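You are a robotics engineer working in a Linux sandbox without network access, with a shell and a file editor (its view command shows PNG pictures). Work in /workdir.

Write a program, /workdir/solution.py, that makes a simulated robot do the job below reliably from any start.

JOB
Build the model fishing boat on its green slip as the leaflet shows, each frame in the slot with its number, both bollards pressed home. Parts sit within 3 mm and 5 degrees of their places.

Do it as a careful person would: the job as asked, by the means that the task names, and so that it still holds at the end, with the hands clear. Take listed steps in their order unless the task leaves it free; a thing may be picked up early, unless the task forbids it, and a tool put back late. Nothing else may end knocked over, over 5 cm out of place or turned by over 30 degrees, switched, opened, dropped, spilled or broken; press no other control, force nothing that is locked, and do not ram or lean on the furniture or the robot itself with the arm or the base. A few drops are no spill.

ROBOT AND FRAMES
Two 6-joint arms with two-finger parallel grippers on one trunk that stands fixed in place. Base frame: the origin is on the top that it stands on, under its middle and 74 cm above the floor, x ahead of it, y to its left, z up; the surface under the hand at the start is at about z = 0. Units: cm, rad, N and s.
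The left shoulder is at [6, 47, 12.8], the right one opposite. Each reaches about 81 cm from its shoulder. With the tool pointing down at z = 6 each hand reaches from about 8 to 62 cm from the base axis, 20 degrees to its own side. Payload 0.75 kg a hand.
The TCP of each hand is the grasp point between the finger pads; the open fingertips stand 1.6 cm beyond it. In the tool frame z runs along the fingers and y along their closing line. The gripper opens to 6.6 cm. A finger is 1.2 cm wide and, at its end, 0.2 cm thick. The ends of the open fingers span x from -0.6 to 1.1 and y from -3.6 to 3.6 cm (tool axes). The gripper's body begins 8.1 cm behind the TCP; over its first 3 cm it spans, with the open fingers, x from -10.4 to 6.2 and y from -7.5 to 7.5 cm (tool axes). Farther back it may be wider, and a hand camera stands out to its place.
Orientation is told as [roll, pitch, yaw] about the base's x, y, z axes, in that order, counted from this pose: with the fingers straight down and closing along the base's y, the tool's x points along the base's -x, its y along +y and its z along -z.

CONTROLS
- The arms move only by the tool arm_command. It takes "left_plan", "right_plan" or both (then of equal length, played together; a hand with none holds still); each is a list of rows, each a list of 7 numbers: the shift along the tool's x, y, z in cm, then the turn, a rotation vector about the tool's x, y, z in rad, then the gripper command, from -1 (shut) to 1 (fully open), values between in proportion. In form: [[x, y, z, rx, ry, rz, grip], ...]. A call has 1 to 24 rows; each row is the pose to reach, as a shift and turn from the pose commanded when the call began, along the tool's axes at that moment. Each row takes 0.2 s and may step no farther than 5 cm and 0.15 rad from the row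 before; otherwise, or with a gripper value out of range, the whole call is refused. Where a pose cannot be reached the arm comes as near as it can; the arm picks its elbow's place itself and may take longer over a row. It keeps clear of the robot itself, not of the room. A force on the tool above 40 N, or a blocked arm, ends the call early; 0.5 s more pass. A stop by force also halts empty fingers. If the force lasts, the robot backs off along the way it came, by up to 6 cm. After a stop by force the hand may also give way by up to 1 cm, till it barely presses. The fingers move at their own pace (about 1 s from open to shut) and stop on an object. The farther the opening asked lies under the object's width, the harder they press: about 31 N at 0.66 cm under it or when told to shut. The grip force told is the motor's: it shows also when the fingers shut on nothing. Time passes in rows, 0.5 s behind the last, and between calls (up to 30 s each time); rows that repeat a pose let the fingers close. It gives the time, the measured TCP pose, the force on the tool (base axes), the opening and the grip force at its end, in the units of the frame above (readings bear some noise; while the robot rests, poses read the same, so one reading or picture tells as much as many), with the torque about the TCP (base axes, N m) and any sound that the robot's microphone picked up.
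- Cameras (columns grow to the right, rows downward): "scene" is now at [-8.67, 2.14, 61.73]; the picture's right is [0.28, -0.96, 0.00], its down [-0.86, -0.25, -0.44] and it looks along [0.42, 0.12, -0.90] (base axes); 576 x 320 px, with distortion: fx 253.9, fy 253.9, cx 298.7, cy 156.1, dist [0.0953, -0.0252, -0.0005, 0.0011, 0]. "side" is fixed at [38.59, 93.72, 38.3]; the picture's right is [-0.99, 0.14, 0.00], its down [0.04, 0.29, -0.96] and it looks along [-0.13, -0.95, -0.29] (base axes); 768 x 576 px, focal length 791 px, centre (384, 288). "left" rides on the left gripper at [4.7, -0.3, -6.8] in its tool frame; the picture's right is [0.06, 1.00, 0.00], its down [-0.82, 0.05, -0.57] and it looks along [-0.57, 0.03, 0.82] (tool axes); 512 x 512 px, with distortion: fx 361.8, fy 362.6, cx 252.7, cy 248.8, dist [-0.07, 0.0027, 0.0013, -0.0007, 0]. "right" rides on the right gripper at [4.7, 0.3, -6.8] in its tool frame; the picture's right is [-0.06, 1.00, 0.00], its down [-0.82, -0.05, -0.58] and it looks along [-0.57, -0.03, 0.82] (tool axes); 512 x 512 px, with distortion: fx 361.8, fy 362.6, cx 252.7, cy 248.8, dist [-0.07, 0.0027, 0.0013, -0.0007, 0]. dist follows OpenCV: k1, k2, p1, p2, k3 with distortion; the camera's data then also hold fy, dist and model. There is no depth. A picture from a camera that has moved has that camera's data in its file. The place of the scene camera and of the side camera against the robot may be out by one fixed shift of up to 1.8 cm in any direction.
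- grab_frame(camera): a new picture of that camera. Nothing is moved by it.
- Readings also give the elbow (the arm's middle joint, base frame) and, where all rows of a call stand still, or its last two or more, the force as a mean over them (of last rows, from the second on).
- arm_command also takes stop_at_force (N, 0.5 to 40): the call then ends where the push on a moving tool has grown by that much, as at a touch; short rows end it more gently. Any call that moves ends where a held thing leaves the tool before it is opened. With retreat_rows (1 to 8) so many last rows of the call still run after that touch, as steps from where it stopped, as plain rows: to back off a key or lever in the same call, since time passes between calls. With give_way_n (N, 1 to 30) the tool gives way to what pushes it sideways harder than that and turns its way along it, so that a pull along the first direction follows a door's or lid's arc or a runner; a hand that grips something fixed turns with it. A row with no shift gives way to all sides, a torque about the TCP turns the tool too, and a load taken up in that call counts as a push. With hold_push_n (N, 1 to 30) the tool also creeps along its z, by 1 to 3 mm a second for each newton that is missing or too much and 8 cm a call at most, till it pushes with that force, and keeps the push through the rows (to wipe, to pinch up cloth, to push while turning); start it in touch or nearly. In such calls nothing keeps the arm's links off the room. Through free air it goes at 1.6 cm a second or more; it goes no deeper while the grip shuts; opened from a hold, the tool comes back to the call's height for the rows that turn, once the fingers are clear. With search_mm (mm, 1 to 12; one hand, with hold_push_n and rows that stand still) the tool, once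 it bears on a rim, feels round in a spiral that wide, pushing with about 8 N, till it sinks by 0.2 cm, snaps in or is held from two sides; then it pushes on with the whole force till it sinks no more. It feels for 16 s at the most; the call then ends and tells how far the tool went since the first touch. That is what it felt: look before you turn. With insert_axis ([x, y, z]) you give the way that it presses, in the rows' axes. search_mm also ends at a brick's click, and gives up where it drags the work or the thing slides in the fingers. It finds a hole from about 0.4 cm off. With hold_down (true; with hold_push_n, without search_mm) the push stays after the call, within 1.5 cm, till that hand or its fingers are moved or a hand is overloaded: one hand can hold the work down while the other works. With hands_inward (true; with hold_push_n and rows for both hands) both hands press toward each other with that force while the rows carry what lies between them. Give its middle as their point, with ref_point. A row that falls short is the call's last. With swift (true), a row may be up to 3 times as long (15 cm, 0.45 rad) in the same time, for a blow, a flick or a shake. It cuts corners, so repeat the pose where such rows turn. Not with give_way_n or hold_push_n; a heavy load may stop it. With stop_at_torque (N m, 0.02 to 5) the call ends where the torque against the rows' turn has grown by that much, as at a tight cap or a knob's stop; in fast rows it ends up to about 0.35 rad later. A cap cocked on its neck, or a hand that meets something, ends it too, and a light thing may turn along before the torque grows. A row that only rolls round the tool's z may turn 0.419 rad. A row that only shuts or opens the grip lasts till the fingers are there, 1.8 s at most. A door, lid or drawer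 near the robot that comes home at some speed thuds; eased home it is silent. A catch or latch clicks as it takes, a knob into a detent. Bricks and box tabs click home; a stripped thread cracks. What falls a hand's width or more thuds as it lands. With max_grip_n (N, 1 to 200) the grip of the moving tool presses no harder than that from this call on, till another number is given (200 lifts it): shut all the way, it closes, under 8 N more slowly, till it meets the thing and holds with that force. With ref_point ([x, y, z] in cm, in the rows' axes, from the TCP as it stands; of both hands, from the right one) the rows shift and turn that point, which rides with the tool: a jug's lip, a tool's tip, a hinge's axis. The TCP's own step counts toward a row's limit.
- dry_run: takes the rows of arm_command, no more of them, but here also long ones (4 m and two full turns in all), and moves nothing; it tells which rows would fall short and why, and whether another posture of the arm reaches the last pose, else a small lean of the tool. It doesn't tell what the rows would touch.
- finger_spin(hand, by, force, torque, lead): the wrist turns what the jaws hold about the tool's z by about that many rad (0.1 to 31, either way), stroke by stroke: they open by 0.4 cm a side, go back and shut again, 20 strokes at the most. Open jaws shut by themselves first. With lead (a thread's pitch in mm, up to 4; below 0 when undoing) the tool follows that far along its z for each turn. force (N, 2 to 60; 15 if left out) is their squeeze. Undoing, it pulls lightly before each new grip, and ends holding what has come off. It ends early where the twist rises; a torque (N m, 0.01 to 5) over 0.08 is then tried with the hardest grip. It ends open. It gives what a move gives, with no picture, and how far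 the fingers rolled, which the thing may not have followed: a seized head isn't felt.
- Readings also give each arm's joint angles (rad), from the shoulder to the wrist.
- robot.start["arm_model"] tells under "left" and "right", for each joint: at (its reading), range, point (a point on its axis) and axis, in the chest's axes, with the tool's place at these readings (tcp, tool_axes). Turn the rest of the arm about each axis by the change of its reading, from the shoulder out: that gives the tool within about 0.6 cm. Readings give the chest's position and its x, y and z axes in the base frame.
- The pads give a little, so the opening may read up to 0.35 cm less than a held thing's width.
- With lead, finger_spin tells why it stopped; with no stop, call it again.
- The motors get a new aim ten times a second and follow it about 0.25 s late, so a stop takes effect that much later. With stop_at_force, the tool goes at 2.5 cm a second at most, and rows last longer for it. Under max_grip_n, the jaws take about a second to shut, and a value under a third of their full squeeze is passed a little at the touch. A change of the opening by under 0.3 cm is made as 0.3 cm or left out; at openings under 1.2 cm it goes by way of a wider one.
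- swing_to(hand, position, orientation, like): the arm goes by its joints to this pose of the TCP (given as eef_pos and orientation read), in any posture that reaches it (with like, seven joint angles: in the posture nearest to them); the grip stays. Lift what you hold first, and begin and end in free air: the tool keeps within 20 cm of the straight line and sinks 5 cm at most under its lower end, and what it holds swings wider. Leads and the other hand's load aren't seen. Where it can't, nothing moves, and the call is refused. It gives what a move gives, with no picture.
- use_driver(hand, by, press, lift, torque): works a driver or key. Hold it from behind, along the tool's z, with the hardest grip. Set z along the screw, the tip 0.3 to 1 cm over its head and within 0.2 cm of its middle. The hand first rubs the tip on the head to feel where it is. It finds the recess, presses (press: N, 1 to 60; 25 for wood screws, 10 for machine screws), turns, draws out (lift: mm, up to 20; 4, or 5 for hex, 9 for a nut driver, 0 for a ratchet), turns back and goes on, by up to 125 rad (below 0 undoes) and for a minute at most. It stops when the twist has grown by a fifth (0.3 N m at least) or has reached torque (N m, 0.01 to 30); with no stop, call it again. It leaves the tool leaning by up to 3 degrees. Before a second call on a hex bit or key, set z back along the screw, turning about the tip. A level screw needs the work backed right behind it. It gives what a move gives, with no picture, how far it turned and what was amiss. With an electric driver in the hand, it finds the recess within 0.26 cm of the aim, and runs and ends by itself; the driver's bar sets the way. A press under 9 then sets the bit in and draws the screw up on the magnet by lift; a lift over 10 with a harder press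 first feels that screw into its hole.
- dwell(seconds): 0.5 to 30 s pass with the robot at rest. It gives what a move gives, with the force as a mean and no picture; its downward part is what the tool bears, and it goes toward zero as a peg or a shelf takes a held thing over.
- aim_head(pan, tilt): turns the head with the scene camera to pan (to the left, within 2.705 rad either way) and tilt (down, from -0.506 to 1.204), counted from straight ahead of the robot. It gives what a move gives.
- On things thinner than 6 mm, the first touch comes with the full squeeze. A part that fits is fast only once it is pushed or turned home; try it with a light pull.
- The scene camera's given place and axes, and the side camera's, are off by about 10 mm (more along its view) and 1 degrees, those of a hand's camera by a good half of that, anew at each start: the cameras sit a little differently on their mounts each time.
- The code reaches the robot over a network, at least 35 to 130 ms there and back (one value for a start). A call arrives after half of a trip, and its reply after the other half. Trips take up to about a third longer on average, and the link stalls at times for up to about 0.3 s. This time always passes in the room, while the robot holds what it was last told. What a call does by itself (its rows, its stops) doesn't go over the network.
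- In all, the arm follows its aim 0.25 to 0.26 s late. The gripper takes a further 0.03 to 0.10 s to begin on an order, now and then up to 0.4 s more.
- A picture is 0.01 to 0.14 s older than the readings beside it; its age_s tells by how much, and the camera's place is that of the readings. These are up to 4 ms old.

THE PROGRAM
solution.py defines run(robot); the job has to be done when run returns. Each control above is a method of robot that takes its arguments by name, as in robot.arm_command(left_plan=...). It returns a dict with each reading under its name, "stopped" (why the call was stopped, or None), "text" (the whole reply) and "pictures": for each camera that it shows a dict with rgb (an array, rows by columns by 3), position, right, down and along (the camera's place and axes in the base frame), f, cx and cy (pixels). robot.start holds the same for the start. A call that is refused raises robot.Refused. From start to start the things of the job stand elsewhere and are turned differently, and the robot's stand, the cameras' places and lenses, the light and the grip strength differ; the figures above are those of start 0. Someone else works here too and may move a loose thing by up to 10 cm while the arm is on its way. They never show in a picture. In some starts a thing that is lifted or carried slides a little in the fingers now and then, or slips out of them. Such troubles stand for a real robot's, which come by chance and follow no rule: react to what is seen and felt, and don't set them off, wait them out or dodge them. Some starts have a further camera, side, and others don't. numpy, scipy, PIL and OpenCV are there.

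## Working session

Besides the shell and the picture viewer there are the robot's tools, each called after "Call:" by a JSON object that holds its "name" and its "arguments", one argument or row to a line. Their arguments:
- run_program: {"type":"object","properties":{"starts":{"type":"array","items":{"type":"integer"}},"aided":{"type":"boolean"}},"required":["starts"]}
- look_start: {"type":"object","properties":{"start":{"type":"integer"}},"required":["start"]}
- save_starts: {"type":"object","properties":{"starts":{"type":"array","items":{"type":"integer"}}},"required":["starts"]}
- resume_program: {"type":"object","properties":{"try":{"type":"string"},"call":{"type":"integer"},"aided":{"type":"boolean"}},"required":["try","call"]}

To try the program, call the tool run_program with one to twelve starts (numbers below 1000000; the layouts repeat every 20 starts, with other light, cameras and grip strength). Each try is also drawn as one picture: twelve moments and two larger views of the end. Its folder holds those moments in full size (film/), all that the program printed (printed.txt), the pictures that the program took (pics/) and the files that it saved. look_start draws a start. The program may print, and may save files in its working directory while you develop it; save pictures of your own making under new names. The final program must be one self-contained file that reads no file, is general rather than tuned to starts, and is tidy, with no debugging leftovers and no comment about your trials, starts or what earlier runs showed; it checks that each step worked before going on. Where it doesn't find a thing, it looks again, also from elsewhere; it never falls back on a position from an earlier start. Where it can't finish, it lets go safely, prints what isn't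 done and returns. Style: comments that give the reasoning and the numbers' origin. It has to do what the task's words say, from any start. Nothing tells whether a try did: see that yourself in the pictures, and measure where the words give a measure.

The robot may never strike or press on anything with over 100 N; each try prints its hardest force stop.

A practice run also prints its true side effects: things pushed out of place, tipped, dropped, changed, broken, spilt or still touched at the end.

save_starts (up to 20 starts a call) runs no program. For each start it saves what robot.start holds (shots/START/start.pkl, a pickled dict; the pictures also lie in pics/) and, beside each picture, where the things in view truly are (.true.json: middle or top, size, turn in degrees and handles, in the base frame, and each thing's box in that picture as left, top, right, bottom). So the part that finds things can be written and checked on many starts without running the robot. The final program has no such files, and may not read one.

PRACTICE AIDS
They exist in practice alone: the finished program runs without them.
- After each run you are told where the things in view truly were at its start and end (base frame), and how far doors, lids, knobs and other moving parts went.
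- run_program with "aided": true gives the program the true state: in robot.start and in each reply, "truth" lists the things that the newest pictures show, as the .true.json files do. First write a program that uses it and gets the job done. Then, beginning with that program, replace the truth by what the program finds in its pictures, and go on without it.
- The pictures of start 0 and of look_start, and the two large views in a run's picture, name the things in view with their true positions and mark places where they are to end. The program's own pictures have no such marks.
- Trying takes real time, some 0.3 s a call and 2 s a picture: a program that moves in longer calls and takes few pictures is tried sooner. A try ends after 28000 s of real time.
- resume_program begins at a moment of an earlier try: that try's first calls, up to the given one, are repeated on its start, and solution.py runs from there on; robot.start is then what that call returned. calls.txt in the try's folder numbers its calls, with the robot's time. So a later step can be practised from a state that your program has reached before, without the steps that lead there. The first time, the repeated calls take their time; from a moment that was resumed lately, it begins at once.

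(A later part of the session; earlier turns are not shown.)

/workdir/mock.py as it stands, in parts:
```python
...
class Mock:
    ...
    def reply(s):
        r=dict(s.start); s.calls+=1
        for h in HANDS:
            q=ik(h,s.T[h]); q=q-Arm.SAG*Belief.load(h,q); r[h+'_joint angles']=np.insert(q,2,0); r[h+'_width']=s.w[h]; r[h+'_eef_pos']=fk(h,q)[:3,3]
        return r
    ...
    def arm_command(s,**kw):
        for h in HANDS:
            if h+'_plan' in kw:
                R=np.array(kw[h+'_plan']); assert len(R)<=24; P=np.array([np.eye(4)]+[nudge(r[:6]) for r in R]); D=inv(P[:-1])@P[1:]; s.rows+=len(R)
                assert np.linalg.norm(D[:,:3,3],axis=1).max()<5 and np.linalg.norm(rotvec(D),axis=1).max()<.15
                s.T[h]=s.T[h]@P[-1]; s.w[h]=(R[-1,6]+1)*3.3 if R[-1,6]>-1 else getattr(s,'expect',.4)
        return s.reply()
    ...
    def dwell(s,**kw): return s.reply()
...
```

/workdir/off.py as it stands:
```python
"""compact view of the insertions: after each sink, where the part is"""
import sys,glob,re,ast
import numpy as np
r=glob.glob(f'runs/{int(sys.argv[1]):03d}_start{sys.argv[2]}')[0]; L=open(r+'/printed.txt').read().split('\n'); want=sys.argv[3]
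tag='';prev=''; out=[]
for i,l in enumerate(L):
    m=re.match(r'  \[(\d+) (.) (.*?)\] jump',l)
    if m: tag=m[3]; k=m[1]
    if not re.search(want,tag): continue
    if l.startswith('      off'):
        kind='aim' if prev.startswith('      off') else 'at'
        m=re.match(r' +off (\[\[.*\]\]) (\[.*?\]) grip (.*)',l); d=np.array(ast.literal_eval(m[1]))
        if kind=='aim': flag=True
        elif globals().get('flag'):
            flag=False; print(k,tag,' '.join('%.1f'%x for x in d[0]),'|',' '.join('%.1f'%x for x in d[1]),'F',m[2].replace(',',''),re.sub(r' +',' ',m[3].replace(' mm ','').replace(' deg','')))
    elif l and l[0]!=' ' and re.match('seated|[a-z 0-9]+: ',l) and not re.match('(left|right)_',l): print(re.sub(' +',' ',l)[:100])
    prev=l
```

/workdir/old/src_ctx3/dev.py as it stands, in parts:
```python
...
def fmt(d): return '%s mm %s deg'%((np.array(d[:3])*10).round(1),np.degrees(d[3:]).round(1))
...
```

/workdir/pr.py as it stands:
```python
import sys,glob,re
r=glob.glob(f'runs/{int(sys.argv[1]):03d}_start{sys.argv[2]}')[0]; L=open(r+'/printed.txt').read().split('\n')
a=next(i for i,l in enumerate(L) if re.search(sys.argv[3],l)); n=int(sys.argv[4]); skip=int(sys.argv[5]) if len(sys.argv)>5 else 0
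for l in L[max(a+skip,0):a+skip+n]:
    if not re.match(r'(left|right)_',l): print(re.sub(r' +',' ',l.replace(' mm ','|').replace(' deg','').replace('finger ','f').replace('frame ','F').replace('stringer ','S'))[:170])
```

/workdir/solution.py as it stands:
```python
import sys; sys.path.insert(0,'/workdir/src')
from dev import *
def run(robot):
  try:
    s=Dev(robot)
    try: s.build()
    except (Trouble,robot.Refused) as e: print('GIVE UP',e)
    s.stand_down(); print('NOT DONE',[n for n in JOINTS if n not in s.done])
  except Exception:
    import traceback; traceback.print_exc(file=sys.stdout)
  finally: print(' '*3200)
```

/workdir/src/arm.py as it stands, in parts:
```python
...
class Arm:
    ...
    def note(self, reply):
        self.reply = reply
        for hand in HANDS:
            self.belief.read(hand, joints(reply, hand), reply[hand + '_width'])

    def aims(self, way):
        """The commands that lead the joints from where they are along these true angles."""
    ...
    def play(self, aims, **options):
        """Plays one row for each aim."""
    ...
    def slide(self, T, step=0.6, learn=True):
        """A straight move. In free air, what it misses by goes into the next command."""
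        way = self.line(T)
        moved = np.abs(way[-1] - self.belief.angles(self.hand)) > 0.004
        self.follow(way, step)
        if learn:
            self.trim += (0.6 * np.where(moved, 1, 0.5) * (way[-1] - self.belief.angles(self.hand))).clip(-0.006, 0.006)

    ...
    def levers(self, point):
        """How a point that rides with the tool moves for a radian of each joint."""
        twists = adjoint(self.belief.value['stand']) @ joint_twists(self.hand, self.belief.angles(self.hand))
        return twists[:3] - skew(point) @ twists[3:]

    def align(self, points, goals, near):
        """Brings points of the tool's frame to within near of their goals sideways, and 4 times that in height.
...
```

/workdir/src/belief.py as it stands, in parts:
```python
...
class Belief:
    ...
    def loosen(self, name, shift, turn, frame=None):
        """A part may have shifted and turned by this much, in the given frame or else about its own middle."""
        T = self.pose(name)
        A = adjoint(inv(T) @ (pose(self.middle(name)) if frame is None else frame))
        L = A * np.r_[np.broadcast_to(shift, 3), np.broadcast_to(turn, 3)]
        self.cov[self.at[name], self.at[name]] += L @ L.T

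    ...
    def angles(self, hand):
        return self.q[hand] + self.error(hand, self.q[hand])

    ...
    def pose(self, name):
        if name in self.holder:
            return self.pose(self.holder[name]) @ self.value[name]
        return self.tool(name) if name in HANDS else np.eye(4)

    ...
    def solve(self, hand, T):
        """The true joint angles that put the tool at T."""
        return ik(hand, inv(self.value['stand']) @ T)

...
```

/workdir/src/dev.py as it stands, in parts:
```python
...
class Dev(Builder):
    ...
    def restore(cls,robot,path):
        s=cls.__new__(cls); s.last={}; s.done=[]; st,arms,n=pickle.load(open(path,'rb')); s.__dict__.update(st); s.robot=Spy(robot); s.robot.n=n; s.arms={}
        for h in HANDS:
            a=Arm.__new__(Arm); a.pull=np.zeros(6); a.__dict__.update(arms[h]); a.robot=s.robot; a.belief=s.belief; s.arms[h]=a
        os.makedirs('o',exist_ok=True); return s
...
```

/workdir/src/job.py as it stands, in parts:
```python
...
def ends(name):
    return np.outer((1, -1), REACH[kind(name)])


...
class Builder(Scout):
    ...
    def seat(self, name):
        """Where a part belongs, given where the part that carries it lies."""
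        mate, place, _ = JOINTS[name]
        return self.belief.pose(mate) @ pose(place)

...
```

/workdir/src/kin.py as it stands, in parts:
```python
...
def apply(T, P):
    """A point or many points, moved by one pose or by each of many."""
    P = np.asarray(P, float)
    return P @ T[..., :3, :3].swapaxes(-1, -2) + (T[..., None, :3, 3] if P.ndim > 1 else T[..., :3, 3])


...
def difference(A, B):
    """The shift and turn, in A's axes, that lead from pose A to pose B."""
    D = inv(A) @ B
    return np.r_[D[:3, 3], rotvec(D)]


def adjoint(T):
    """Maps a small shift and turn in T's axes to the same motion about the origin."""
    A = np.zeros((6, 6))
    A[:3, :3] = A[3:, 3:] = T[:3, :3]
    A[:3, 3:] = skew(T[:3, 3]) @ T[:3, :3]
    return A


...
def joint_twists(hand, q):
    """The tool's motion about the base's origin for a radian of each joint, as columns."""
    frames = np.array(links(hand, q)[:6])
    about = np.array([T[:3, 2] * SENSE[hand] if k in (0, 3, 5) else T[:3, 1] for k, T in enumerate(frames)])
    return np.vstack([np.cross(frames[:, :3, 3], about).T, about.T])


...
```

```bash
cd /workdir && python off.py 029 101 keel; python pr.py 029 101 "in hand" 70
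```

```text
27 keel 3.1 1.0 16.1 | 1.9 1.1 15.5 F [1.5 0.2 10.1] [-0.2 -0.4 0.2][-1.2 0. -0.4]
31 keel -0.7 0.6 14.7 | -0.3 0.6 14.0 F [0.5 -1.8 9.5] [-0.2 -0.4 0.2][-1.5 -0.1 -0.7]
35 keel 1.8 0.6 16.0 | 1.5 0.6 15.1 F [0.6 -1.8 7.5] [-0.4 -0.3 0.1][-1.5 -0.1 -0.9]
39 keel -1.4 2.4 16.1 | -0.7 2.4 15.3 F [-0.3 0.3 8.2] [-0.3 -0.4 0.2][-1.6 0.3 -0.9]
43 keel 0.5 1.1 16.0 | -1.2 1.1 14.7 F [-0.9 -1.8 9.4] [-0.4 -0.4 0.4][-1.6 0.5 -0.9]
47 keel -0.8 0.6 14.4 | -0.7 0.6 13.7 F [-0.5 -1.6 6.1] [-0.4 -0.4 0.4][-1.3 0.5 -0.5]
keel: it does not go in
54 keel -0.3 0.7 14.6 | 0.0 0.7 13.9 F [0.5 -1.7 9.9] [ 0.2 -0.1 -1.1][-1. 0.9 -0.4]
58 keel 2.2 0.6 15.9 | 1.6 0.6 15.2 F [0.6 -0.6 7.3] [ 0.1 -0.1 -1.4][-0.5 1.3 -0.1]
62 keel -0.7 0.6 14.5 | 0.0 0.6 13.9 F [0.5 -0.8 9.1] [ 0.1 -0.2 -1.2][-1.1 1.4 -0.2]
66 keel 1.3 0.9 16.0 | 0.3 0.9 14.2 F [-0.6 -4.7 7.6] [ 0.1 -0.2 -1.3][-0.9 1.4 -0.3]
71 keel 2.2 1.3 16.0 | 1.5 1.3 15.1 F [1.7 0.2 7.9] [ 0. -0.1 -1.2][-0.7 1.6 -0.1]
75 keel -1.0 0.1 11.4 | -0.6 0.1 11.4 F [0.6 1.6 3.6] [ 0. -0. -1.2][-0.4 1.7 -0.1]
76 keel -0.7 0.4 -0.2 | -0.3 0.4 -0.2 F [-0.1 -1.2 8.3] [ 0.1 -0.2 -1.2][-1. 1.6 -0.2]
seated keel [ 0.4 0.3 -0. ] mm [-0. -0.2 0. ] deg [0.013 0.017 0.036 0.005 0.002 0.002]
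in hand [ 0.9 0.1 -1.8]|[0.1 0.2 0.1]
 [24 r keel] jump 0.2 keel:0.76/402 right f+:0.44/161
 [25 l keel] jump 1.6 keel:0.64/741
 sway 0.31
 [26 l keel] jump 0.4 keel:0.62/642
 off [[0.3, 0.4, 20.5], [0.0, 0.4, 20.1]] [0.9, 0.4, 3.9] grip [-0.1 -0.1 0.2]|[-0.1 -0.2 -0.1]
 off [[0.3, 0.4, 9.5], [0.0, 0.4, 9.1]] [0.9, 0.4, 3.9] grip [-0.1 -0.1 0.2]|[-0.1 -0.2 -0.1]
 [27 l keel] jump 0.1 keel:0.77/622
 off [[3.1, 1.0, 16.1], [1.9, 1.1, 15.5]] [1.5, 0.2, 10.1] grip [-0.2 -0.4 0.2]|[-1.2 0. -0.4]
 [28 r keel] jump 0.3 keel:0.71/440 right f+:0.43/164
 [29 l keel] jump 0.5 keel:0.65/739
 [30 l keel] jump 0.1 keel:0.63/647
 off [[-0.7, -0.4, 18.5], [-0.7, -0.4, 19.2]] [0.2, -0.7, -1.5] grip [-0.2 -0.1 0.3]|[-0.2 -0.2 -0.1]
 off [[-0.7, -0.4, 7.5], [-0.7, -0.4, 8.2]] [0.2, -0.7, -1.5] grip [-0.2 -0.1 0.3]|[-0.2 -0.2 -0.1]
 [31 l keel] jump 0.3 keel:0.75/648
 off [[-0.7, 0.6, 14.7], [-0.3, 0.6, 14.0]] [0.5, -1.8, 9.5] grip [-0.2 -0.4 0.2]|[-1.5 -0.1 -0.7]
 [32 r keel] jump 0.5 keel:0.71/422 right f+:0.40/163
 [33 l keel] jump 0.1 keel:0.71/733
 [34 l keel] jump 0.2 keel:0.82/645
 off [[-0.3, -0.2, 19.6], [-0.2, -0.2, 19.3]] [3.3, 2.4, 1.0] grip [-0.4 -0.2 0.1]|[-1.4 -0.2 -0.8]
 off [[0.4, -0.2, 8.6], [0.5, -0.2, 8.3]] [3.3, 2.4, 1.0] grip [-0.4 -0.2 0.1]|[-1.4 -0.2 -0.8]
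 [35 l keel] jump 0.2 keel:0.78/622
 off [[1.8, 0.6, 16.0], [1.5, 0.6, 15.1]] [0.6, -1.8, 7.5] grip [-0.4 -0.3 0.1]|[-1.5 -0.1 -0.9]
 [36 r keel] jump 0.5 keel:0.72/435 right f+:0.46/162
 [37 l keel] jump 0.1 keel:0.67/741
 [38 l keel] jump 0.3 keel:0.66/655
 off [[-0.6, -0.3, 19.2], [-1.0, -0.3, 19.5]] [-0.1, 1.1, -0.6] grip [-0.2 -0.1 0.3]|[-0.2 -0.2 -0.2]
 off [[-0.6, 0.4, 8.2], [-1.0, 0.4, 8.5]] [-0.1, 1.1, -0.6] grip [-0.2 -0.1 0.3]|[-0.2 -0.2 -0.2]
 [39 l keel] jump 0.0 keel:0.74/675
 off [[-1.4, 2.4, 16.1], [-0.7, 2.4, 15.3]] [-0.3, 0.3, 8.2] grip [-0.3 -0.4 0.2]|[-1.6 0.3 -0.9]
 [40 r keel] jump 0.4 keel:0.70/433 right f+:0.43/163
 [41 l keel] jump 0.1 keel:0.66/750
 [42 l keel] jump 0.0 keel:0.64/657
 off [[0.5, 0.1, 18.7], [-0.2, 0.1, 19.5]] [-1.3, -0.5, -0.1] grip [-0.3 -0.1 0.4]|[-0.3 0.3 -0.1]
 off [[-0.2, 0.1, 7.7], [-0.9, 0.1, 8.5]] [-1.3, -0.5, -0.1] grip [-0.3 -0.1 0.4]|[-0.3 0.3 -0.1]
 [43 l keel] jump 0.3 keel:0.75/655
 off [[0.5, 1.1, 16.0], [-1.2, 1.1, 14.7]] [-0.9, -1.8, 9.4] grip [-0.4 -0.4 0.4]|[-1.6 0.5 -0.9]
 [44 r keel] jump 0.4 keel:0.71/419 right f+:0.40/163
 [45 l keel] jump 0.0 keel:0.63/762
 [46 l keel] jump 0.1 keel:0.63/658
 off [[-0.6, -0.2, 19.0], [-1.0, -0.2, 19.2]] [-1.6, -2.9, -2.5] grip [-0.4 -0.1 0.5]|[-0.2 0.4 -0. ]
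 off [[-0.6, -0.9, 8.0], [-1.0, -0.9, 8.2]] [-1.6, -2.9, -2.5] grip [-0.4 -0.1 0.5]|[-0.2 0.4 -0. ]
 [47 l keel] jump 0.0 keel:0.76/660
 off [[-0.8, 0.6, 14.4], [-0.7, 0.6, 13.7]] [-0.5, -1.6, 6.1] grip [-0.4 -0.4 0.4]|[-1.3 0.5 -0.5]
 [48 r keel] jump 0.5 keel:0.71/428 right f+:0.43/164
 [49 l keel] jump 0.1 keel:0.61/751
keel: it does not go in
RECOVER keel
CHECKPOINT trouble1 call 138
 [50 r keel] jump 0.4 keel:0.51/354 right f+:0.44/142
 [51 r keel] jump 0.5 keel:0.69/434 right f+:0.46/161
 [52 l keel] jump 1.1 keel:0.68/519
 sway 0.31
 [53 l keel] jump 0.2 keel:0.75/479
 off [[0.3, 0.1, 19.4], [0.4, 0.1, 18.9]] [1.1, 1.6, -1.2] grip [ 0.2 0. -0.7]|[-0.1 0.5 0. ]
 off [[0.3, 0.1, 8.4], [0.4, 0.1, 7.9]] [1.1, 1.6, -1.2] grip [ 0.2 0. -0.7]|[-0.1 0.5 0. ]
 [54 l keel] jump 0.1 keel:0.77/463
 off [[-0.3, 0.7, 14.6], [0.0, 0.7, 13.9]] [0.5, -1.7, 9.9] grip [ 0.2 -0.1 -1.1]|[-1. 0.9 -0.4]
 [55 r keel] jump 1.0 keel:0.68/431 right f+:0.45/163
 [56 l keel] jump 0.4 keel:0.66/526
 [57 l keel] jump 0.1 keel:0.75/483
 off [[-0.0, -0.3, 19.1], [-0.1, -0.3, 18.5]] [0.1, -1.6, -2.2] grip [ 0.2 0.1 -1.3]|[-0.2 1. 0.1]
 off [[-0.0, -0.3, 8.1], [-0.1, -0.3, 7.5]] [0.1, -1.6, -2.2] grip [ 0.2 0.1 -1.3]|[-0.2 1. 0.1]
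 [58 l keel] jump 0.0 keel:0.78/474
 off [[2.2, 0.6, 15.9], [1.6, 0.6, 15.2]] [0.6, -0.6, 7.3] grip [ 0.1 -0.1 -1.4]|[-0.5 1.3 -0.1]
 [59 r keel] jump 0.6 keel:0.66/414 right f+:0.45/165
 [60 l keel] jump 0.4 keel:0.70/552
 [61 l keel] jump 0.2 keel:0.67/481
 off [[0.1, 0.2, 19.0], [0.0, 0.2, 19.1]] [-2.3, -1.0, -1.3] grip [ 0.1 0.1 -1.2]|[0.2 1.3 0.1]
 off [[0.8, 0.2, 8.0], [0.7, 0.2, 8.1]] [-2.3, -1.0, -1.3] grip [ 0.1 0.1 -1.2]|[0.2 1.3 0.1]
```

```bash
cd /workdir && ls runs/029_start101 | head -40; cat runs/029_start101/calls.txt | sed -n '100,140p' | cut -c1-220
```

```text
calls.txt
ck_deck.pkl
ck_found.pkl
ck_frame1.pkl
ck_frame2.pkl
ck_frame3.pkl
ck_frame4.pkl
ck_frame5.pkl
ck_frame6.pkl
ck_keel.pkl
ck_stringer1.pkl
ck_stringer2.pkl
ck_trouble1.pkl
ck_trouble2.pkl
ck_trouble3.pkl
ck_trouble4.pkl
ck_trouble5.pkl
ck_trouble6.pkl
ck_trouble7.pkl
ck_trouble8.pkl
film
film.png
o
pics
printed.txt
solution.py
100 204.8 s arm_command
101 206.0 s arm_command
102 207.1 s arm_command
103 208.3 s arm_command
104 209.4 s arm_command
105 210.6 s arm_command
106 210.6 s grab_frame
107 213.0 s arm_command
108 213.1 s grab_frame
109 216.6 s arm_command
110 216.6 s grab_frame
111 217.2 s grab_frame
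112 220.0 s arm_command
113 221.2 s arm_command
114 222.3 s arm_command
115 223.4 s arm_command
116 224.6 s arm_command
117 225.8 s arm_command
118 226.9 s arm_command
119 227.0 s grab_frame
120 229.2 s arm_command
121 229.2 s grab_frame
122 232.8 s arm_command
123 232.8 s grab_frame
124 233.3 s grab_frame
125 236.1 s arm_command
126 237.3 s arm_command
127 238.4 s arm_command
128 239.6 s arm_command
129 240.8 s arm_command
130 241.9 s arm_command
131 243.1 s arm_command
132 244.2 s arm_command
133 244.3 s grab_frame
134 246.7 s arm_command
135 246.7 s grab_frame
136 250.1 s arm_command
137 250.1 s grab_frame
138 250.7 s grab_frame
139 252.9 s dwell
140 255.2 s arm_command
```

```bash
cd /workdir && cp -r src old/src_ctx7 && rm -rf runs/0[01]*/o runs/0[01]*/pics runs/02[0-8]*/o runs/02[0-8]*/pics; cat > x1.py <<'EOF'
import sys; sys.path.insert(0,'/workdir/src')
from dev import *
def shake(arm,point,reach,n=6,phase=0):
    b=arm.belief
    tw=adjoint(b.value['stand'])@joint_twists(arm.hand,b.angles(arm.hand))
    J=np.vstack([arm.levers(point),tw[3:]])
    rows=[]
    base=arm.aim-arm.DRAG*arm.pull
    for k in range(n):
        a=phase+2*np.pi*(k//2)/n+np.pi*(k%2)
        step=np.linalg.solve(J,np.r_[np.cos(a)*reach,np.sin(a)*reach,0,0,0,0])
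        pull=(step/0.002).clip(-1,1); pull[1]=arm.pull[1] if False else pull[1]
        rows+=[base+step+arm.DRAG*pull]*2
    arm.play(rows+[arm.aim]*2)
def shake2(arm,point,reach,n=6,phase=0):
    b=arm.belief
    tw=adjoint(b.value['stand'])@joint_twists(arm.hand,b.angles(arm.hand))
    J=np.vstack([arm.levers(point),tw[3:]])
    rows=[]
    for k in range(n):
        a=phase+2*np.pi*(k//2)/n+np.pi*(k%2)
        step=np.linalg.solve(J,np.r_[np.cos(a)*reach,np.sin(a)*reach,0,0,0,0])
        rows+=[arm.aim+step]*2
    arm.play(rows+[arm.aim]*2)
def run(robot):
  try:
    s=Dev.restore(robot,'/workdir/runs/029_start101/ck_trouble1.pkl'); b=s.belief
    name,hand,eye='keel','right','left'; arm=s.arms[hand]; rim=1.6; s.tag=name
    arm.note(s.robot.dwell(seconds=0.5))
    grip=b.value[name]
    place=lambda h: s.seat(name)@pose((0,0,h))
    tool=lambda h: place(h)@inv(b.value[name])
    def off(tag):
        d=apply(inv(place(0))@b.pose(name),ends(name))-ends(name)
        print('RES',tag,(d*10).round(1).tolist(),arm.reply[hand+'_contact_force'],fmt(difference(inv(grip),inv(b.value[name]))),flush=True)
        return np.linalg.norm(d[:,:2],axis=1).max(),d[:,2].max()
    def look():
        b.loosen(name,0.03,0.01,b.tool(hand)@pose(TIP)); s.look(eye)
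    for trial,variant in enumerate(['s1','s2','search','s1','s2','search','s1','s2','s1','s2']):
        print('RES ---',variant)
        arm.slide(tool(rim+0.35),0.3)
        for _ in range(3):
            arm.align(apply(b.value[name],ends(name)),apply(place(rim+0.35),ends(name)),0.07); s.look(eye)
            if off('aim')[0]<0.1: break
        arm.slide(tool(rim-0.35),0.3,False); look()
        h=off('sunk')[1]
        for k in range(3):
            if h<rim-0.3: break
            P=b.pose(name)[:3,3]
            if variant=='s1': shake(arm,P,0.15+0.1*k)
            elif variant=='s2': shake2(arm,P,0.35+0.1*k)
            else:
                ax=(b.tool(hand)[:3,:3].T@-EZ).tolist()
                r=s.robot.arm_command(right_plan=[[0,0,0,0,0,0,-1]]*2,hold_push_n=4,search_mm=2,insert_axis=ax); arm.note(r)
                print('RES text',r['stopped'],[l for l in r['text'].split('\n') if not l.startswith(('left','right','chest','head'))])
                arm.aim=arm.aims([b.angles(hand)])[0]
            look(); h=off('shaken')[1]
        arm.slide(pose(1.4*EZ)@b.tool(hand),0.3,False)
        if h<rim-0.8: arm.slide(tool(rim+1),0.3,False)
        s.look(hand); s.look(eye)
  except Exception:
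    import traceback; traceback.print_exc(file=sys.stdout)
  finally: print(' '*3200)
EOF
cp x1.py solution.py
```

```text
(no output)
```

Call:
{"name": "resume_program", "arguments": {
  "try": "029_start101",
  "call": 138
}}

```text
start 101: the program ran to its end; ended at 562 s after 197 calls; force stops 0; side effects: mb keel is still touched; picture: runs/030_start101/film.png
truly, at the start (base frame, cm): boat keel middle [51.3, -5.1, 5.4], turned -90.0 degrees; red dot frame middle [30.7, 28.5, 3.5], turned 0.0 degrees; orange dot frame middle [46.3, 28.5, 3.5], turned 0.0 degrees; yellow dot frame middle [35.9, 28.5, 3.5], turned 0.0 degrees; green dot frame middle [51.5, 28.5, 3.5], turned 0.0 degrees; blue dot frame middle [41.1, 28.5, 3.5], turned 0.0 degrees; purple dot frame middle [25.5, 28.5, 3.5], turned 0.0 degrees; deck stringer middle [40.5, 15.8, 2.2], turned 0.0 degrees; deck stringer middle [40.5, 19.4, 2.2], turned 0.0 degrees; boat deck middle [41.7, -5.0, 2.7], turned -90.0 degrees; white wheelhouse middle [36.7, -38.8, 3.0], turned -14.0 degrees; wheelhouse roof middle [49.5, -39.6, 2.1], turned -105.0 degrees; hatch cover middle [49.2, -28.6, 1.5], turned 146.0 degrees; boat funnel middle [52.9, -46.9, 3.8], turned 30.0 degrees; tall mast middle [30.0, -27.5, 7.2], turned -90.0 degrees; short mast middle [30.0, -32.5, 5.4], turned -90.0 degrees
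truly, at the end (base frame, cm): boat keel middle [28.0, -5.1, 10.2], turned -90.0 degrees; red dot frame middle [30.7, 28.5, 3.5], turned 0.0 degrees; orange dot frame middle [46.3, 28.5, 3.5], turned 0.0 degrees; yellow dot frame middle [35.9, 28.5, 3.5], turned 0.0 degrees; green dot frame middle [51.5, 28.5, 3.5], turned 0.0 degrees; blue dot frame middle [41.1, 28.5, 3.5], turned 0.0 degrees; purple dot frame middle [25.5, 28.5, 3.5], turned 0.0 degrees; deck stringer middle [40.5, 15.8, 2.2], turned 0.0 degrees; deck stringer middle [40.5, 19.4, 2.2], turned 0.0 degrees; boat deck middle [41.7, -5.0, 2.7], turned -90.0 degrees; white wheelhouse middle [36.7, -38.8, 3.0], turned -14.0 degrees; wheelhouse roof middle [49.5, -39.6, 2.1], turned -105.0 degrees; hatch cover middle [49.2, -28.6, 1.5], turned 146.0 degrees; boat funnel middle [52.9, -46.9, 3.8], turned 30.0 degrees; tall mast middle [30.0, -27.5, 7.2], turned -90.0 degrees; short mast middle [30.0, -32.5, 5.4], turned -90.0 degrees
```

```bash
cd /workdir; grep RES runs/030_start101/printed.txt | sed 's/  */ /g; s/ mm /|/; s/ deg//' | cut -c1-330
```

```text
RES --- s1
RES aim [[0.0, -0.3, 18.1], [-0.6, -0.3, 19.3]] [0.1, -1.0, -1.3] [-0. -0. 0.]|[-0.1 0. -0. ]
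RES sunk [[-1.2, 0.1, 12.9], [-0.9, 0.1, 13.1]] [0.8, 0.8, 3.6] [-0. -0.3 -0.1]|[-1.4 -0.1 -0.6]
RES shaken [[-1.4, -0.1, 10.8], [-0.9, -0.1, 10.3]] [3.8, 4.0, 1.4] [-0. -0.4 -0.2]|[-1.4 -0.1 -0.6]
RES --- s2
RES aim [[0.8, -0.1, 18.9], [-0.4, -0.1, 18.9]] [1.0, 0.1, -0.3] [ 0. -0.3 -0.3]|[-1.3 -0.5 -0.6]
RES sunk [[1.2, 0.3, 15.9], [-0.6, 0.3, 14.5]] [-0.5, -1.6, 5.7] [ 0. -0.3 -0.3]|[-1.3 -0.6 -0.8]
RES shaken [[0.6, 0.3, 16.0], [-0.6, 0.3, 14.3]] [-2.3, -5.3, 2.3] [ 0. -0.3 -0.3]|[-1.4 -0.6 -1.1]
RES shaken [[1.0, 0.2, 15.9], [-0.8, 0.2, 14.1]] [-0.8, -3.7, 4.9] [-0. -0.3 -0.2]|[-1.4 -0.5 -1.1]
RES shaken [[0.7, -0.5, 16.1], [-1.3, -0.4, 11.6]] [-0.8, -4.2, 3.7] [ 0.3 -0.3 -0.1]|[-1.4 -1.6 -1.1]
RES --- search
RES aim [[0.5, 0.2, 19.7], [0.4, 0.2, 18.8]] [-2.3, -1.3, -1.2] [ 0.3 -0. 0.2]|[-0.2 -1.9 0. ]
RES sunk [[0.5, 1.0, 16.1], [0.3, 1.0, 15.3]] [0.1, 0.4, 8.2] [ 0.3 -0.3 0.2]|[-1. -1.9 -0.5]
RES text stopped in row 2 (right hand): it sank and bears again, or is held from two sides; the commanded pose is now the measured one ['t: 322.3', 'the right tool went since the first touch: [-0.14, -0.05, -1.63]', 'stopped in row 2 (right hand): it sank and bears again, or is held from two sides; the commanded pose is now the 
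RES shaken [[-1.4, 0.4, 0.2], [-1.1, 0.4, -1.0]] [-1.4, -2.0, -1.2] [ 0.1 -0.4 0.3]|[-1.8 -0.8 -0.1]
RES --- s1
RES aim [[-0.3, 0.4, 20.0], [-1.0, 0.4, 19.5]] [0.5, 0.5, -2.0] [ 0.2 -0. 0.6]|[-0.3 -1. -0. ]
RES aim [[0.7, -0.0, 19.9], [-0.0, -0.0, 19.7]] [2.8, 1.7, -0.4] [ 0.2 -0.1 0.6]|[-0.3 -1. -0.1]
RES sunk [[0.5, 2.0, 16.1], [-0.3, 2.0, 15.4]] [0.3, 1.1, 7.8] [ 0.1 -0.3 0.5]|[-1.4 -0.8 -0.7]
RES shaken [[0.2, 1.9, 16.0], [0.2, 1.9, 15.4]] [-0.3, 1.4, 5.5] [ 0.1 -0.3 0.5]|[-1.4 -0.6 -0.7]
RES shaken [[0.1, 1.6, 16.0], [0.2, 1.6, 15.3]] [-1.8, -5.2, 3.2] [ 0.1 -0.2 0.6]|[-1.5 -0.6 -0.9]
RES shaken [[-1.0, 1.0, 16.0], [-0.4, 1.0, 15.4]] [-0.2, -2.8, 6.8] [ 0.1 -0.4 0.6]|[-1.9 -0.6 -0.9]
RES --- s2
RES aim [[0.4, 0.1, 20.0], [-0.5, 0.1, 19.7]] [-1.4, -2.8, -1.8] [ 0.1 -0.1 0.8]|[-0.3 -0.7 -0.2]
RES sunk [[0.8, 0.3, 16.0], [0.7, 0.3, 15.5]] [0.9, -0.7, 9.1] [ 0.1 -0.2 0.7]|[-1. -0.8 -0.7]
RES shaken [[-0.8, 1.8, 16.2], [0.7, 1.8, 15.4]] [-1.7, -3.6, 5.1] [ 0. -0.4 0.6]|[-1.4 -0.3 -0.7]
RES shaken [[-1.8, 1.5, 16.0], [0.3, 1.6, 15.3]] [0.3, -1.2, 4.6] [ 0.1 -0.3 0.7]|[-1.3 -0.4 -0.4]
RES shaken [[-2.8, 1.9, 16.0], [-1.0, 1.9, 15.3]] [-0.2, -2.6, 4.8] [ 0.1 -0.4 0.8]|[-1.5 -0.3 -0.5]
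RES --- search
RES aim [[-1.0, 0.1, 18.4], [-0.7, 0.1, 19.0]] [1.7, 4.6, -3.7] [-0. -0.3 0.8]|[-1.3 -0.7 -0.8]
RES sunk [[2.2, 0.1, 16.0], [1.9, 0.1, 15.3]] [4.3, 3.8, 4.1] [ 0.1 -0.4 0.8]|[-1.6 -0.9 -0.9]
RES text None ['t: 416.1', 'the right tool went since the first touch: [-0.26, -0.01, -0.13]']
RES shaken [[1.3, 0.0, 15.8], [1.4, 0.0, 14.6]] [-0.8, 0.1, 3.4] [-0.1 -0.3 1.4]|[-0.6 0.1 -0.5]
RES text stopped in row 2 (right hand): it sank and bears again, or is held from two sides; the commanded pose is now the measured one ['t: 426.4', 'the right tool went since the first touch: [-0.17, -0.08, -1.14]', 'stopped in row 2 (right hand): it sank and bears again, or is held from two sides; the commanded pose is now the 
RES shaken [[-1.5, -1.1, 4.5], [-1.8, -1.1, 3.7]] [-0.9, -1.2, -2.5] [ 0.1 -0.6 1.6]|[-1.1 -1. -0.8]
RES --- s1
RES aim [[-0.1, 0.1, 20.1], [-0.1, 0.1, 19.2]] [1.9, 2.1, -2.2] [ 0.1 -0.5 1.8]|[-1.3 -1.4 -0.8]
RES sunk [[0.1, 0.8, 16.2], [1.4, 0.8, 15.5]] [0.4, 1.2, 7.7] [ 0.1 -0.6 1.9]|[-1.4 -1.3 -0.7]
RES shaken [[-0.1, 1.4, 16.3], [1.2, 1.4, 15.6]] [-1.3, -1.9, 5.4] [ 0.1 -0.7 2. ]|[-1.3 -1.1 -0.7]
RES shaken [[-0.9, 1.2, 16.2], [0.7, 1.2, 15.5]] [-2.2, -2.4, 4.6] [ 0.1 -0.6 2.1]|[-1.5 -1.2 -0.8]
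RES shaken [[-0.4, 0.2, 16.4], [0.8, 0.2, 15.6]] [-4.4, -6.3, 5.0] [ 0.1 -0.7 2.1]|[-1.7 -1.1 -0.8]
RES --- s2
RES aim [[-1.1, -0.2, 18.5], [-1.0, -0.2, 19.3]] [-2.7, -2.1, -2.4] [-0.2 -0. 2.7]|[-0.2 -1.5 -0.2]
RES aim [[-0.4, -0.0, 18.9], [0.2, -0.0, 19.6]] [1.1, 2.2, -1.2] [-0.2 -0. 2.7]|[-0.2 -1.5 -0.3]
RES sunk [[-0.4, 1.9, 16.5], [0.8, 1.9, 15.8]] [-0.8, -1.4, 6.0] [-0.3 -0.2 2.5]|[-1.1 -1.4 -0.6]
RES shaken [[0.1, 2.3, 16.4], [0.8, 2.3, 15.7]] [-0.4, -0.3, 3.5] [-0.4 -0.2 2.5]|[-1.4 -1. -0.5]
RES shaken [[-1.0, 1.4, 16.4], [0.0, 1.4, 15.7]] [-0.8, -1.0, 6.0] [-0.3 -0.3 2.6]|[-1.7 -1.1 -0.8]
RES shaken [[-0.4, 1.3, 16.4], [-0.3, 1.3, 15.6]] [-1.2, -2.3, 4.3] [-0.4 -0.3 2.7]|[-1.6 -1.1 -1. ]
RES --- s1
RES aim [[0.9, 1.1, 20.1], [-0.3, 1.1, 19.5]] [2.1, 2.9, -2.1] [-0.7 0.2 3.1]|[-1.5 -1.2 -0.8]
RES aim [[0.3, 0.1, 19.3], [-0.1, 0.1, 19.4]] [2.7, 4.6, -0.2] [-0.7 0.2 3. ]|[-1.5 -1.2 -0.8]
RES sunk [[2.3, 1.4, 16.5], [2.2, 1.4, 15.7]] [1.3, 0.3, 9.1] [-0.8 0.1 3.1]|[-1.8 -0.9 -0.9]
RES shaken [[1.4, 1.4, 16.5], [2.0, 1.4, 15.8]] [0.8, -2.5, 7.5] [-0.9 0.2 3. ]|[-1.5 -0.8 -0.6]
RES shaken [[0.5, 1.9, 16.5], [1.4, 2.0, 15.7]] [-1.1, -3.1, 6.5] [-0.9 0.1 3.1]|[-1.7 -0.7 -0.7]
RES shaken [[-0.9, 1.7, 16.6], [0.4, 1.7, 15.7]] [-2.8, -3.9, 6.4] [-0.8 0. 3.1]|[-1.6 -0.8 -0.8]
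RES --- s2
RES aim [[-0.6, 0.3, 19.5], [-0.5, 0.3, 19.3]] [0.0, 0.7, -1.8] [-0.6 -0. 3.2]|[-0.3 -1. -0.3]
RES sunk [[-1.2, 1.5, 16.7], [0.1, 1.5, 15.9]] [0.4, 0.4, 7.5] [-0.7 -0.3 3.2]|[-1.6 -0.6 -0.8]
RES shaken [[-0.8, 2.5, 16.6], [0.5, 2.5, 15.8]] [-1.0, -0.6, 4.6] [-0.7 -0.3 3.1]|[-1.8 -0.1 -0.9]
RES shaken [[-1.0, 0.9, 16.6], [0.5, 0.9, 15.8]] [-1.4, -2.5, 5.5] [-0.8 -0.3 3.1]|[-1.8 -0.2 -0.9]
RES shaken [[-0.7, 1.5, 16.5], [0.8, 1.5, 15.7]] [-1.5, -3.0, 4.1] [-0.8 -0.3 3.3]|[-1.9 -0.2 -0.9]
```

```bash
cd /workdir && cat zoom.py crop.py ov.py dv.py; ls runs/030_start101/o | head -5; grep -n "RES\|\[[0-9]* l" runs/030_start101/printed.txt | sed -n 1,40p | cut -c1-100
```

```text
"""zoom.py RUN 'list of (k, part, point, halfwidth_px)' : refits picture k and shows a crop round a point of a part"""
import os; os.environ['OMP_NUM_THREADS']='1'; os.environ['OPENBLAS_NUM_THREADS']='1'
from dv import *
from dev import *
import glob
r=glob.glob(f'runs/{int(sys.argv[1]):03d}_start'+(sys.argv[3] if len(sys.argv)>3 else '*'))[0]; ims=[]
for k,name,P,hw in eval(sys.argv[2]):
    data,hand,b=pickle.load(open(f'{r}/o/{k:03d}.pkl','rb')); pic=Picture(data); sup=b.see(pic,hand); sc=max(1,round(300/hw))
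    u=pic.project(apply(inv(b.camera(hand))@(b.pose(name) if name in b.holder else np.eye(4)),P)); S,m,w=b.seen
    im=overlay(pic,S,m,w,sc)[::-1,::-1]; c=((u+.5)*sc).astype(int)
    im=cv2.copyMakeBorder(np.ascontiguousarray(im),300,300,300,300,0); c=c.clip(0,512*sc)
    ims.append(np.ascontiguousarray(im[c[1]:c[1]+600,c[0]:c[0]+600][::-1,::-1])); print(k,name,sup.get(name),'mm/px %.2f'%(np.linalg.norm(apply(inv(b.camera(hand))@(b.pose(name) if name in b.holder else np.eye(4)),P))/36.2),'zoom',sc)
mont(ims,min(3,len(ims)),'v/a.png')
"""crop.py RUN '[(k,part,point,halfwidth)]' gamma : raw brightened crops, with and without overlay"""
import os; os.environ['OMP_NUM_THREADS']='1'; os.environ['OPENBLAS_NUM_THREADS']='1'
from dv import *
from dev import *
import glob
r=glob.glob(f'runs/{int(sys.argv[1]):03d}_start'+(sys.argv[4] if len(sys.argv)>4 else '*'))[0]; ims=[]; g=float(sys.argv[3]) if len(sys.argv)>3 else .5
for k,name,P,hw in eval(sys.argv[2]):
    data,hand,b=pickle.load(open(f'{r}/o/{k:03d}.pkl','rb')); pic=Picture(data); sup=b.see(pic,hand)
    u=pic.project(apply(inv(b.camera(hand))@(b.pose(name) if name in b.holder else np.eye(4)),P)).astype(int).clip(0,511)
    im=cv2.copyMakeBorder(np.array(data['rgb'])[...,::-1].copy(),hw,hw,hw,hw,0)[u[1]:u[1]+2*hw,u[0]:u[0]+2*hw]
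    ims.append(np.ascontiguousarray(cv2.resize(np.uint8(255*(im/255.)**g),(480,480),interpolation=cv2.INTER_CUBIC)[::-1,::-1]))
mont(ims,min(3,len(ims)),'v/a.png')
import sys,glob
from mont import mont
r=glob.glob(f'runs/{int(sys.argv[1]):03d}_start'+(sys.argv[5] if len(sys.argv)>5 else '*'))[0]; idx=eval(sys.argv[2])
import os
mont([p for p in (f'{r}/o/{i:03d}.jpg' for i in idx) if os.path.exists(p)],int(sys.argv[3]) if len(sys.argv)>3 else 3,'v/a.png',float(sys.argv[4]) if len(sys.argv)>4 else .6)
import sys,pickle,cv2,time,json,os
sys.path.insert(0,'/workdir/src'); sys.path.insert(0,'/workdir')
import numpy as np
from mont import mont
np.set_printoptions(precision=3,suppress=True,linewidth=170)
def overlay(pic,S,m=None,w=None,sc=2):
    im=cv2.resize(np.ascontiguousarray(pic.rgb[...,::-1]),None,fx=sc,fy=sc,interpolation=cv2.INTER_CUBIC)
    for i,u in enumerate(S['uv']):
        p=(u+.5)*sc-.5; t=S['normal'][i][::-1]*(1,-1)*sc*.7
        c=(255,255,0) if w is None else ((0,255,0) if w[i]>.25 else (0,0,255))
        cv2.line(im,tuple(((p-t)*16).astype(int)),tuple(((p+t)*16).astype(int)),c,1,cv2.LINE_AA,4)
    return np.ascontiguousarray(im[::-1,::-1])
050.jpg
050.pkl
051.jpg
051.pkl
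052.jpg
1:RES --- s1
2:  [50 l keel] jump 0.2 keel:0.62/660
3:RES aim [[0.0, -0.3, 18.1], [-0.6, -0.3, 19.3]] [0.1, -1.0, -1.3] [-0. -0.  0.] mm [-0.1  0.  -0. 
4:  [51 l keel] jump 0.0 keel:0.73/613
5:RES sunk [[-1.2, 0.1, 12.9], [-0.9, 0.1, 13.1]] [0.8, 0.8, 3.6] [-0.  -0.3 -0.1] mm [-1.4 -0.1 -0.
6:  [52 l keel] jump 0.0 keel:0.73/596
7:RES shaken [[-1.4, -0.1, 10.8], [-0.9, -0.1, 10.3]] [3.8, 4.0, 1.4] [-0.  -0.4 -0.2] mm [-1.4 -0.1
9:  [54 l keel] jump 0.2 keel:0.75/678
10:RES --- s2
11:  [55 l keel] jump 0.1 keel:0.76/655
12:RES aim [[0.8, -0.1, 18.9], [-0.4, -0.1, 18.9]] [1.0, 0.1, -0.3] [ 0.  -0.3 -0.3] mm [-1.3 -0.5 -
13:  [56 l keel] jump 0.0 keel:0.74/657
14:RES sunk [[1.2, 0.3, 15.9], [-0.6, 0.3, 14.5]] [-0.5, -1.6, 5.7] [ 0.  -0.3 -0.3] mm [-1.3 -0.6 -
15:  [57 l keel] jump 0.0 keel:0.74/652
16:RES shaken [[0.6, 0.3, 16.0], [-0.6, 0.3, 14.3]] [-2.3, -5.3, 2.3] [ 0.  -0.3 -0.3] mm [-1.4 -0.6
17:  [58 l keel] jump 0.1 keel:0.75/651
18:RES shaken [[1.0, 0.2, 15.9], [-0.8, 0.2, 14.1]] [-0.8, -3.7, 4.9] [-0.  -0.3 -0.2] mm [-1.4 -0.5
19:  [59 l keel] jump 0.0 keel:0.76/636
20:RES shaken [[0.7, -0.5, 16.1], [-1.3, -0.4, 11.6]] [-0.8, -4.2, 3.7] [ 0.3 -0.3 -0.1] mm [-1.4 -1
22:  [61 l keel] jump 0.1 keel:0.60/755
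23:RES --- search
24:  [62 l keel] jump 0.1 keel:0.62/660
25:RES aim [[0.5, 0.2, 19.7], [0.4, 0.2, 18.8]] [-2.3, -1.3, -1.2] [ 0.3 -0.   0.2] mm [-0.2 -1.9  0
26:  [63 l keel] jump 0.1 keel:0.69/669
27:RES sunk [[0.5, 1.0, 16.1], [0.3, 1.0, 15.3]] [0.1, 0.4, 8.2] [ 0.3 -0.3  0.2] mm [-1.  -1.9 -0.5
28:RES text stopped in row 2 (right hand): it sank and bears again, or is held from two sides; the c
29:  [64 l keel] jump 0.1 keel:0.65/546
30:RES shaken [[-1.4, 0.4, 0.2], [-1.1, 0.4, -1.0]] [-1.4, -2.0, -1.2] [ 0.1 -0.4  0.3] mm [-1.8 -0.
32:  [66 l keel] jump 0.1 keel:0.63/723
33:RES --- s1
34:  [67 l keel] jump 0.1 keel:0.62/660
35:RES aim [[-0.3, 0.4, 20.0], [-1.0, 0.4, 19.5]] [0.5, 0.5, -2.0] [ 0.2 -0.   0.6] mm [-0.3 -1.  -0
36:  [68 l keel] jump 0.0 keel:0.63/667
37:RES aim [[0.7, -0.0, 19.9], [-0.0, -0.0, 19.7]] [2.8, 1.7, -0.4] [ 0.2 -0.1  0.6] mm [-0.3 -1.  -
38:  [69 l keel] jump 0.0 keel:0.72/665
39:RES sunk [[0.5, 2.0, 16.1], [-0.3, 2.0, 15.4]] [0.3, 1.1, 7.8] [ 0.1 -0.3  0.5] mm [-1.4 -0.8 -0.
40:  [70 l keel] jump 0.0 keel:0.72/666
41:RES shaken [[0.2, 1.9, 16.0], [0.2, 1.9, 15.4]] [-0.3, 1.4, 5.5] [ 0.1 -0.3  0.5] mm [-1.4 -0.6 -
42:  [71 l keel] jump 0.0 keel:0.70/665
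43:RES shaken [[0.1, 1.6, 16.0], [0.2, 1.6, 15.3]] [-1.8, -5.2, 3.2] [ 0.1 -0.2  0.6] mm [-1.5 -0.6 
```

```bash
cd /workdir && python crop.py 30 '[(55,"keel",(0,8.8,-1.4),40),(57,"keel",(0,8.8,-1.4),40),(59,"keel",(0,8.8,-1.4),40),(55,"keel",(0,-8.8,-1.4),40),(57,"keel",(0,-8.8,-1.4),40),(59,"keel",(0,-8.8,-1.4),40)]' 1.0 && cp v/a.png v/b.png && python ov.py 30 "[57]" 1 1
```

```text
(no output)
```

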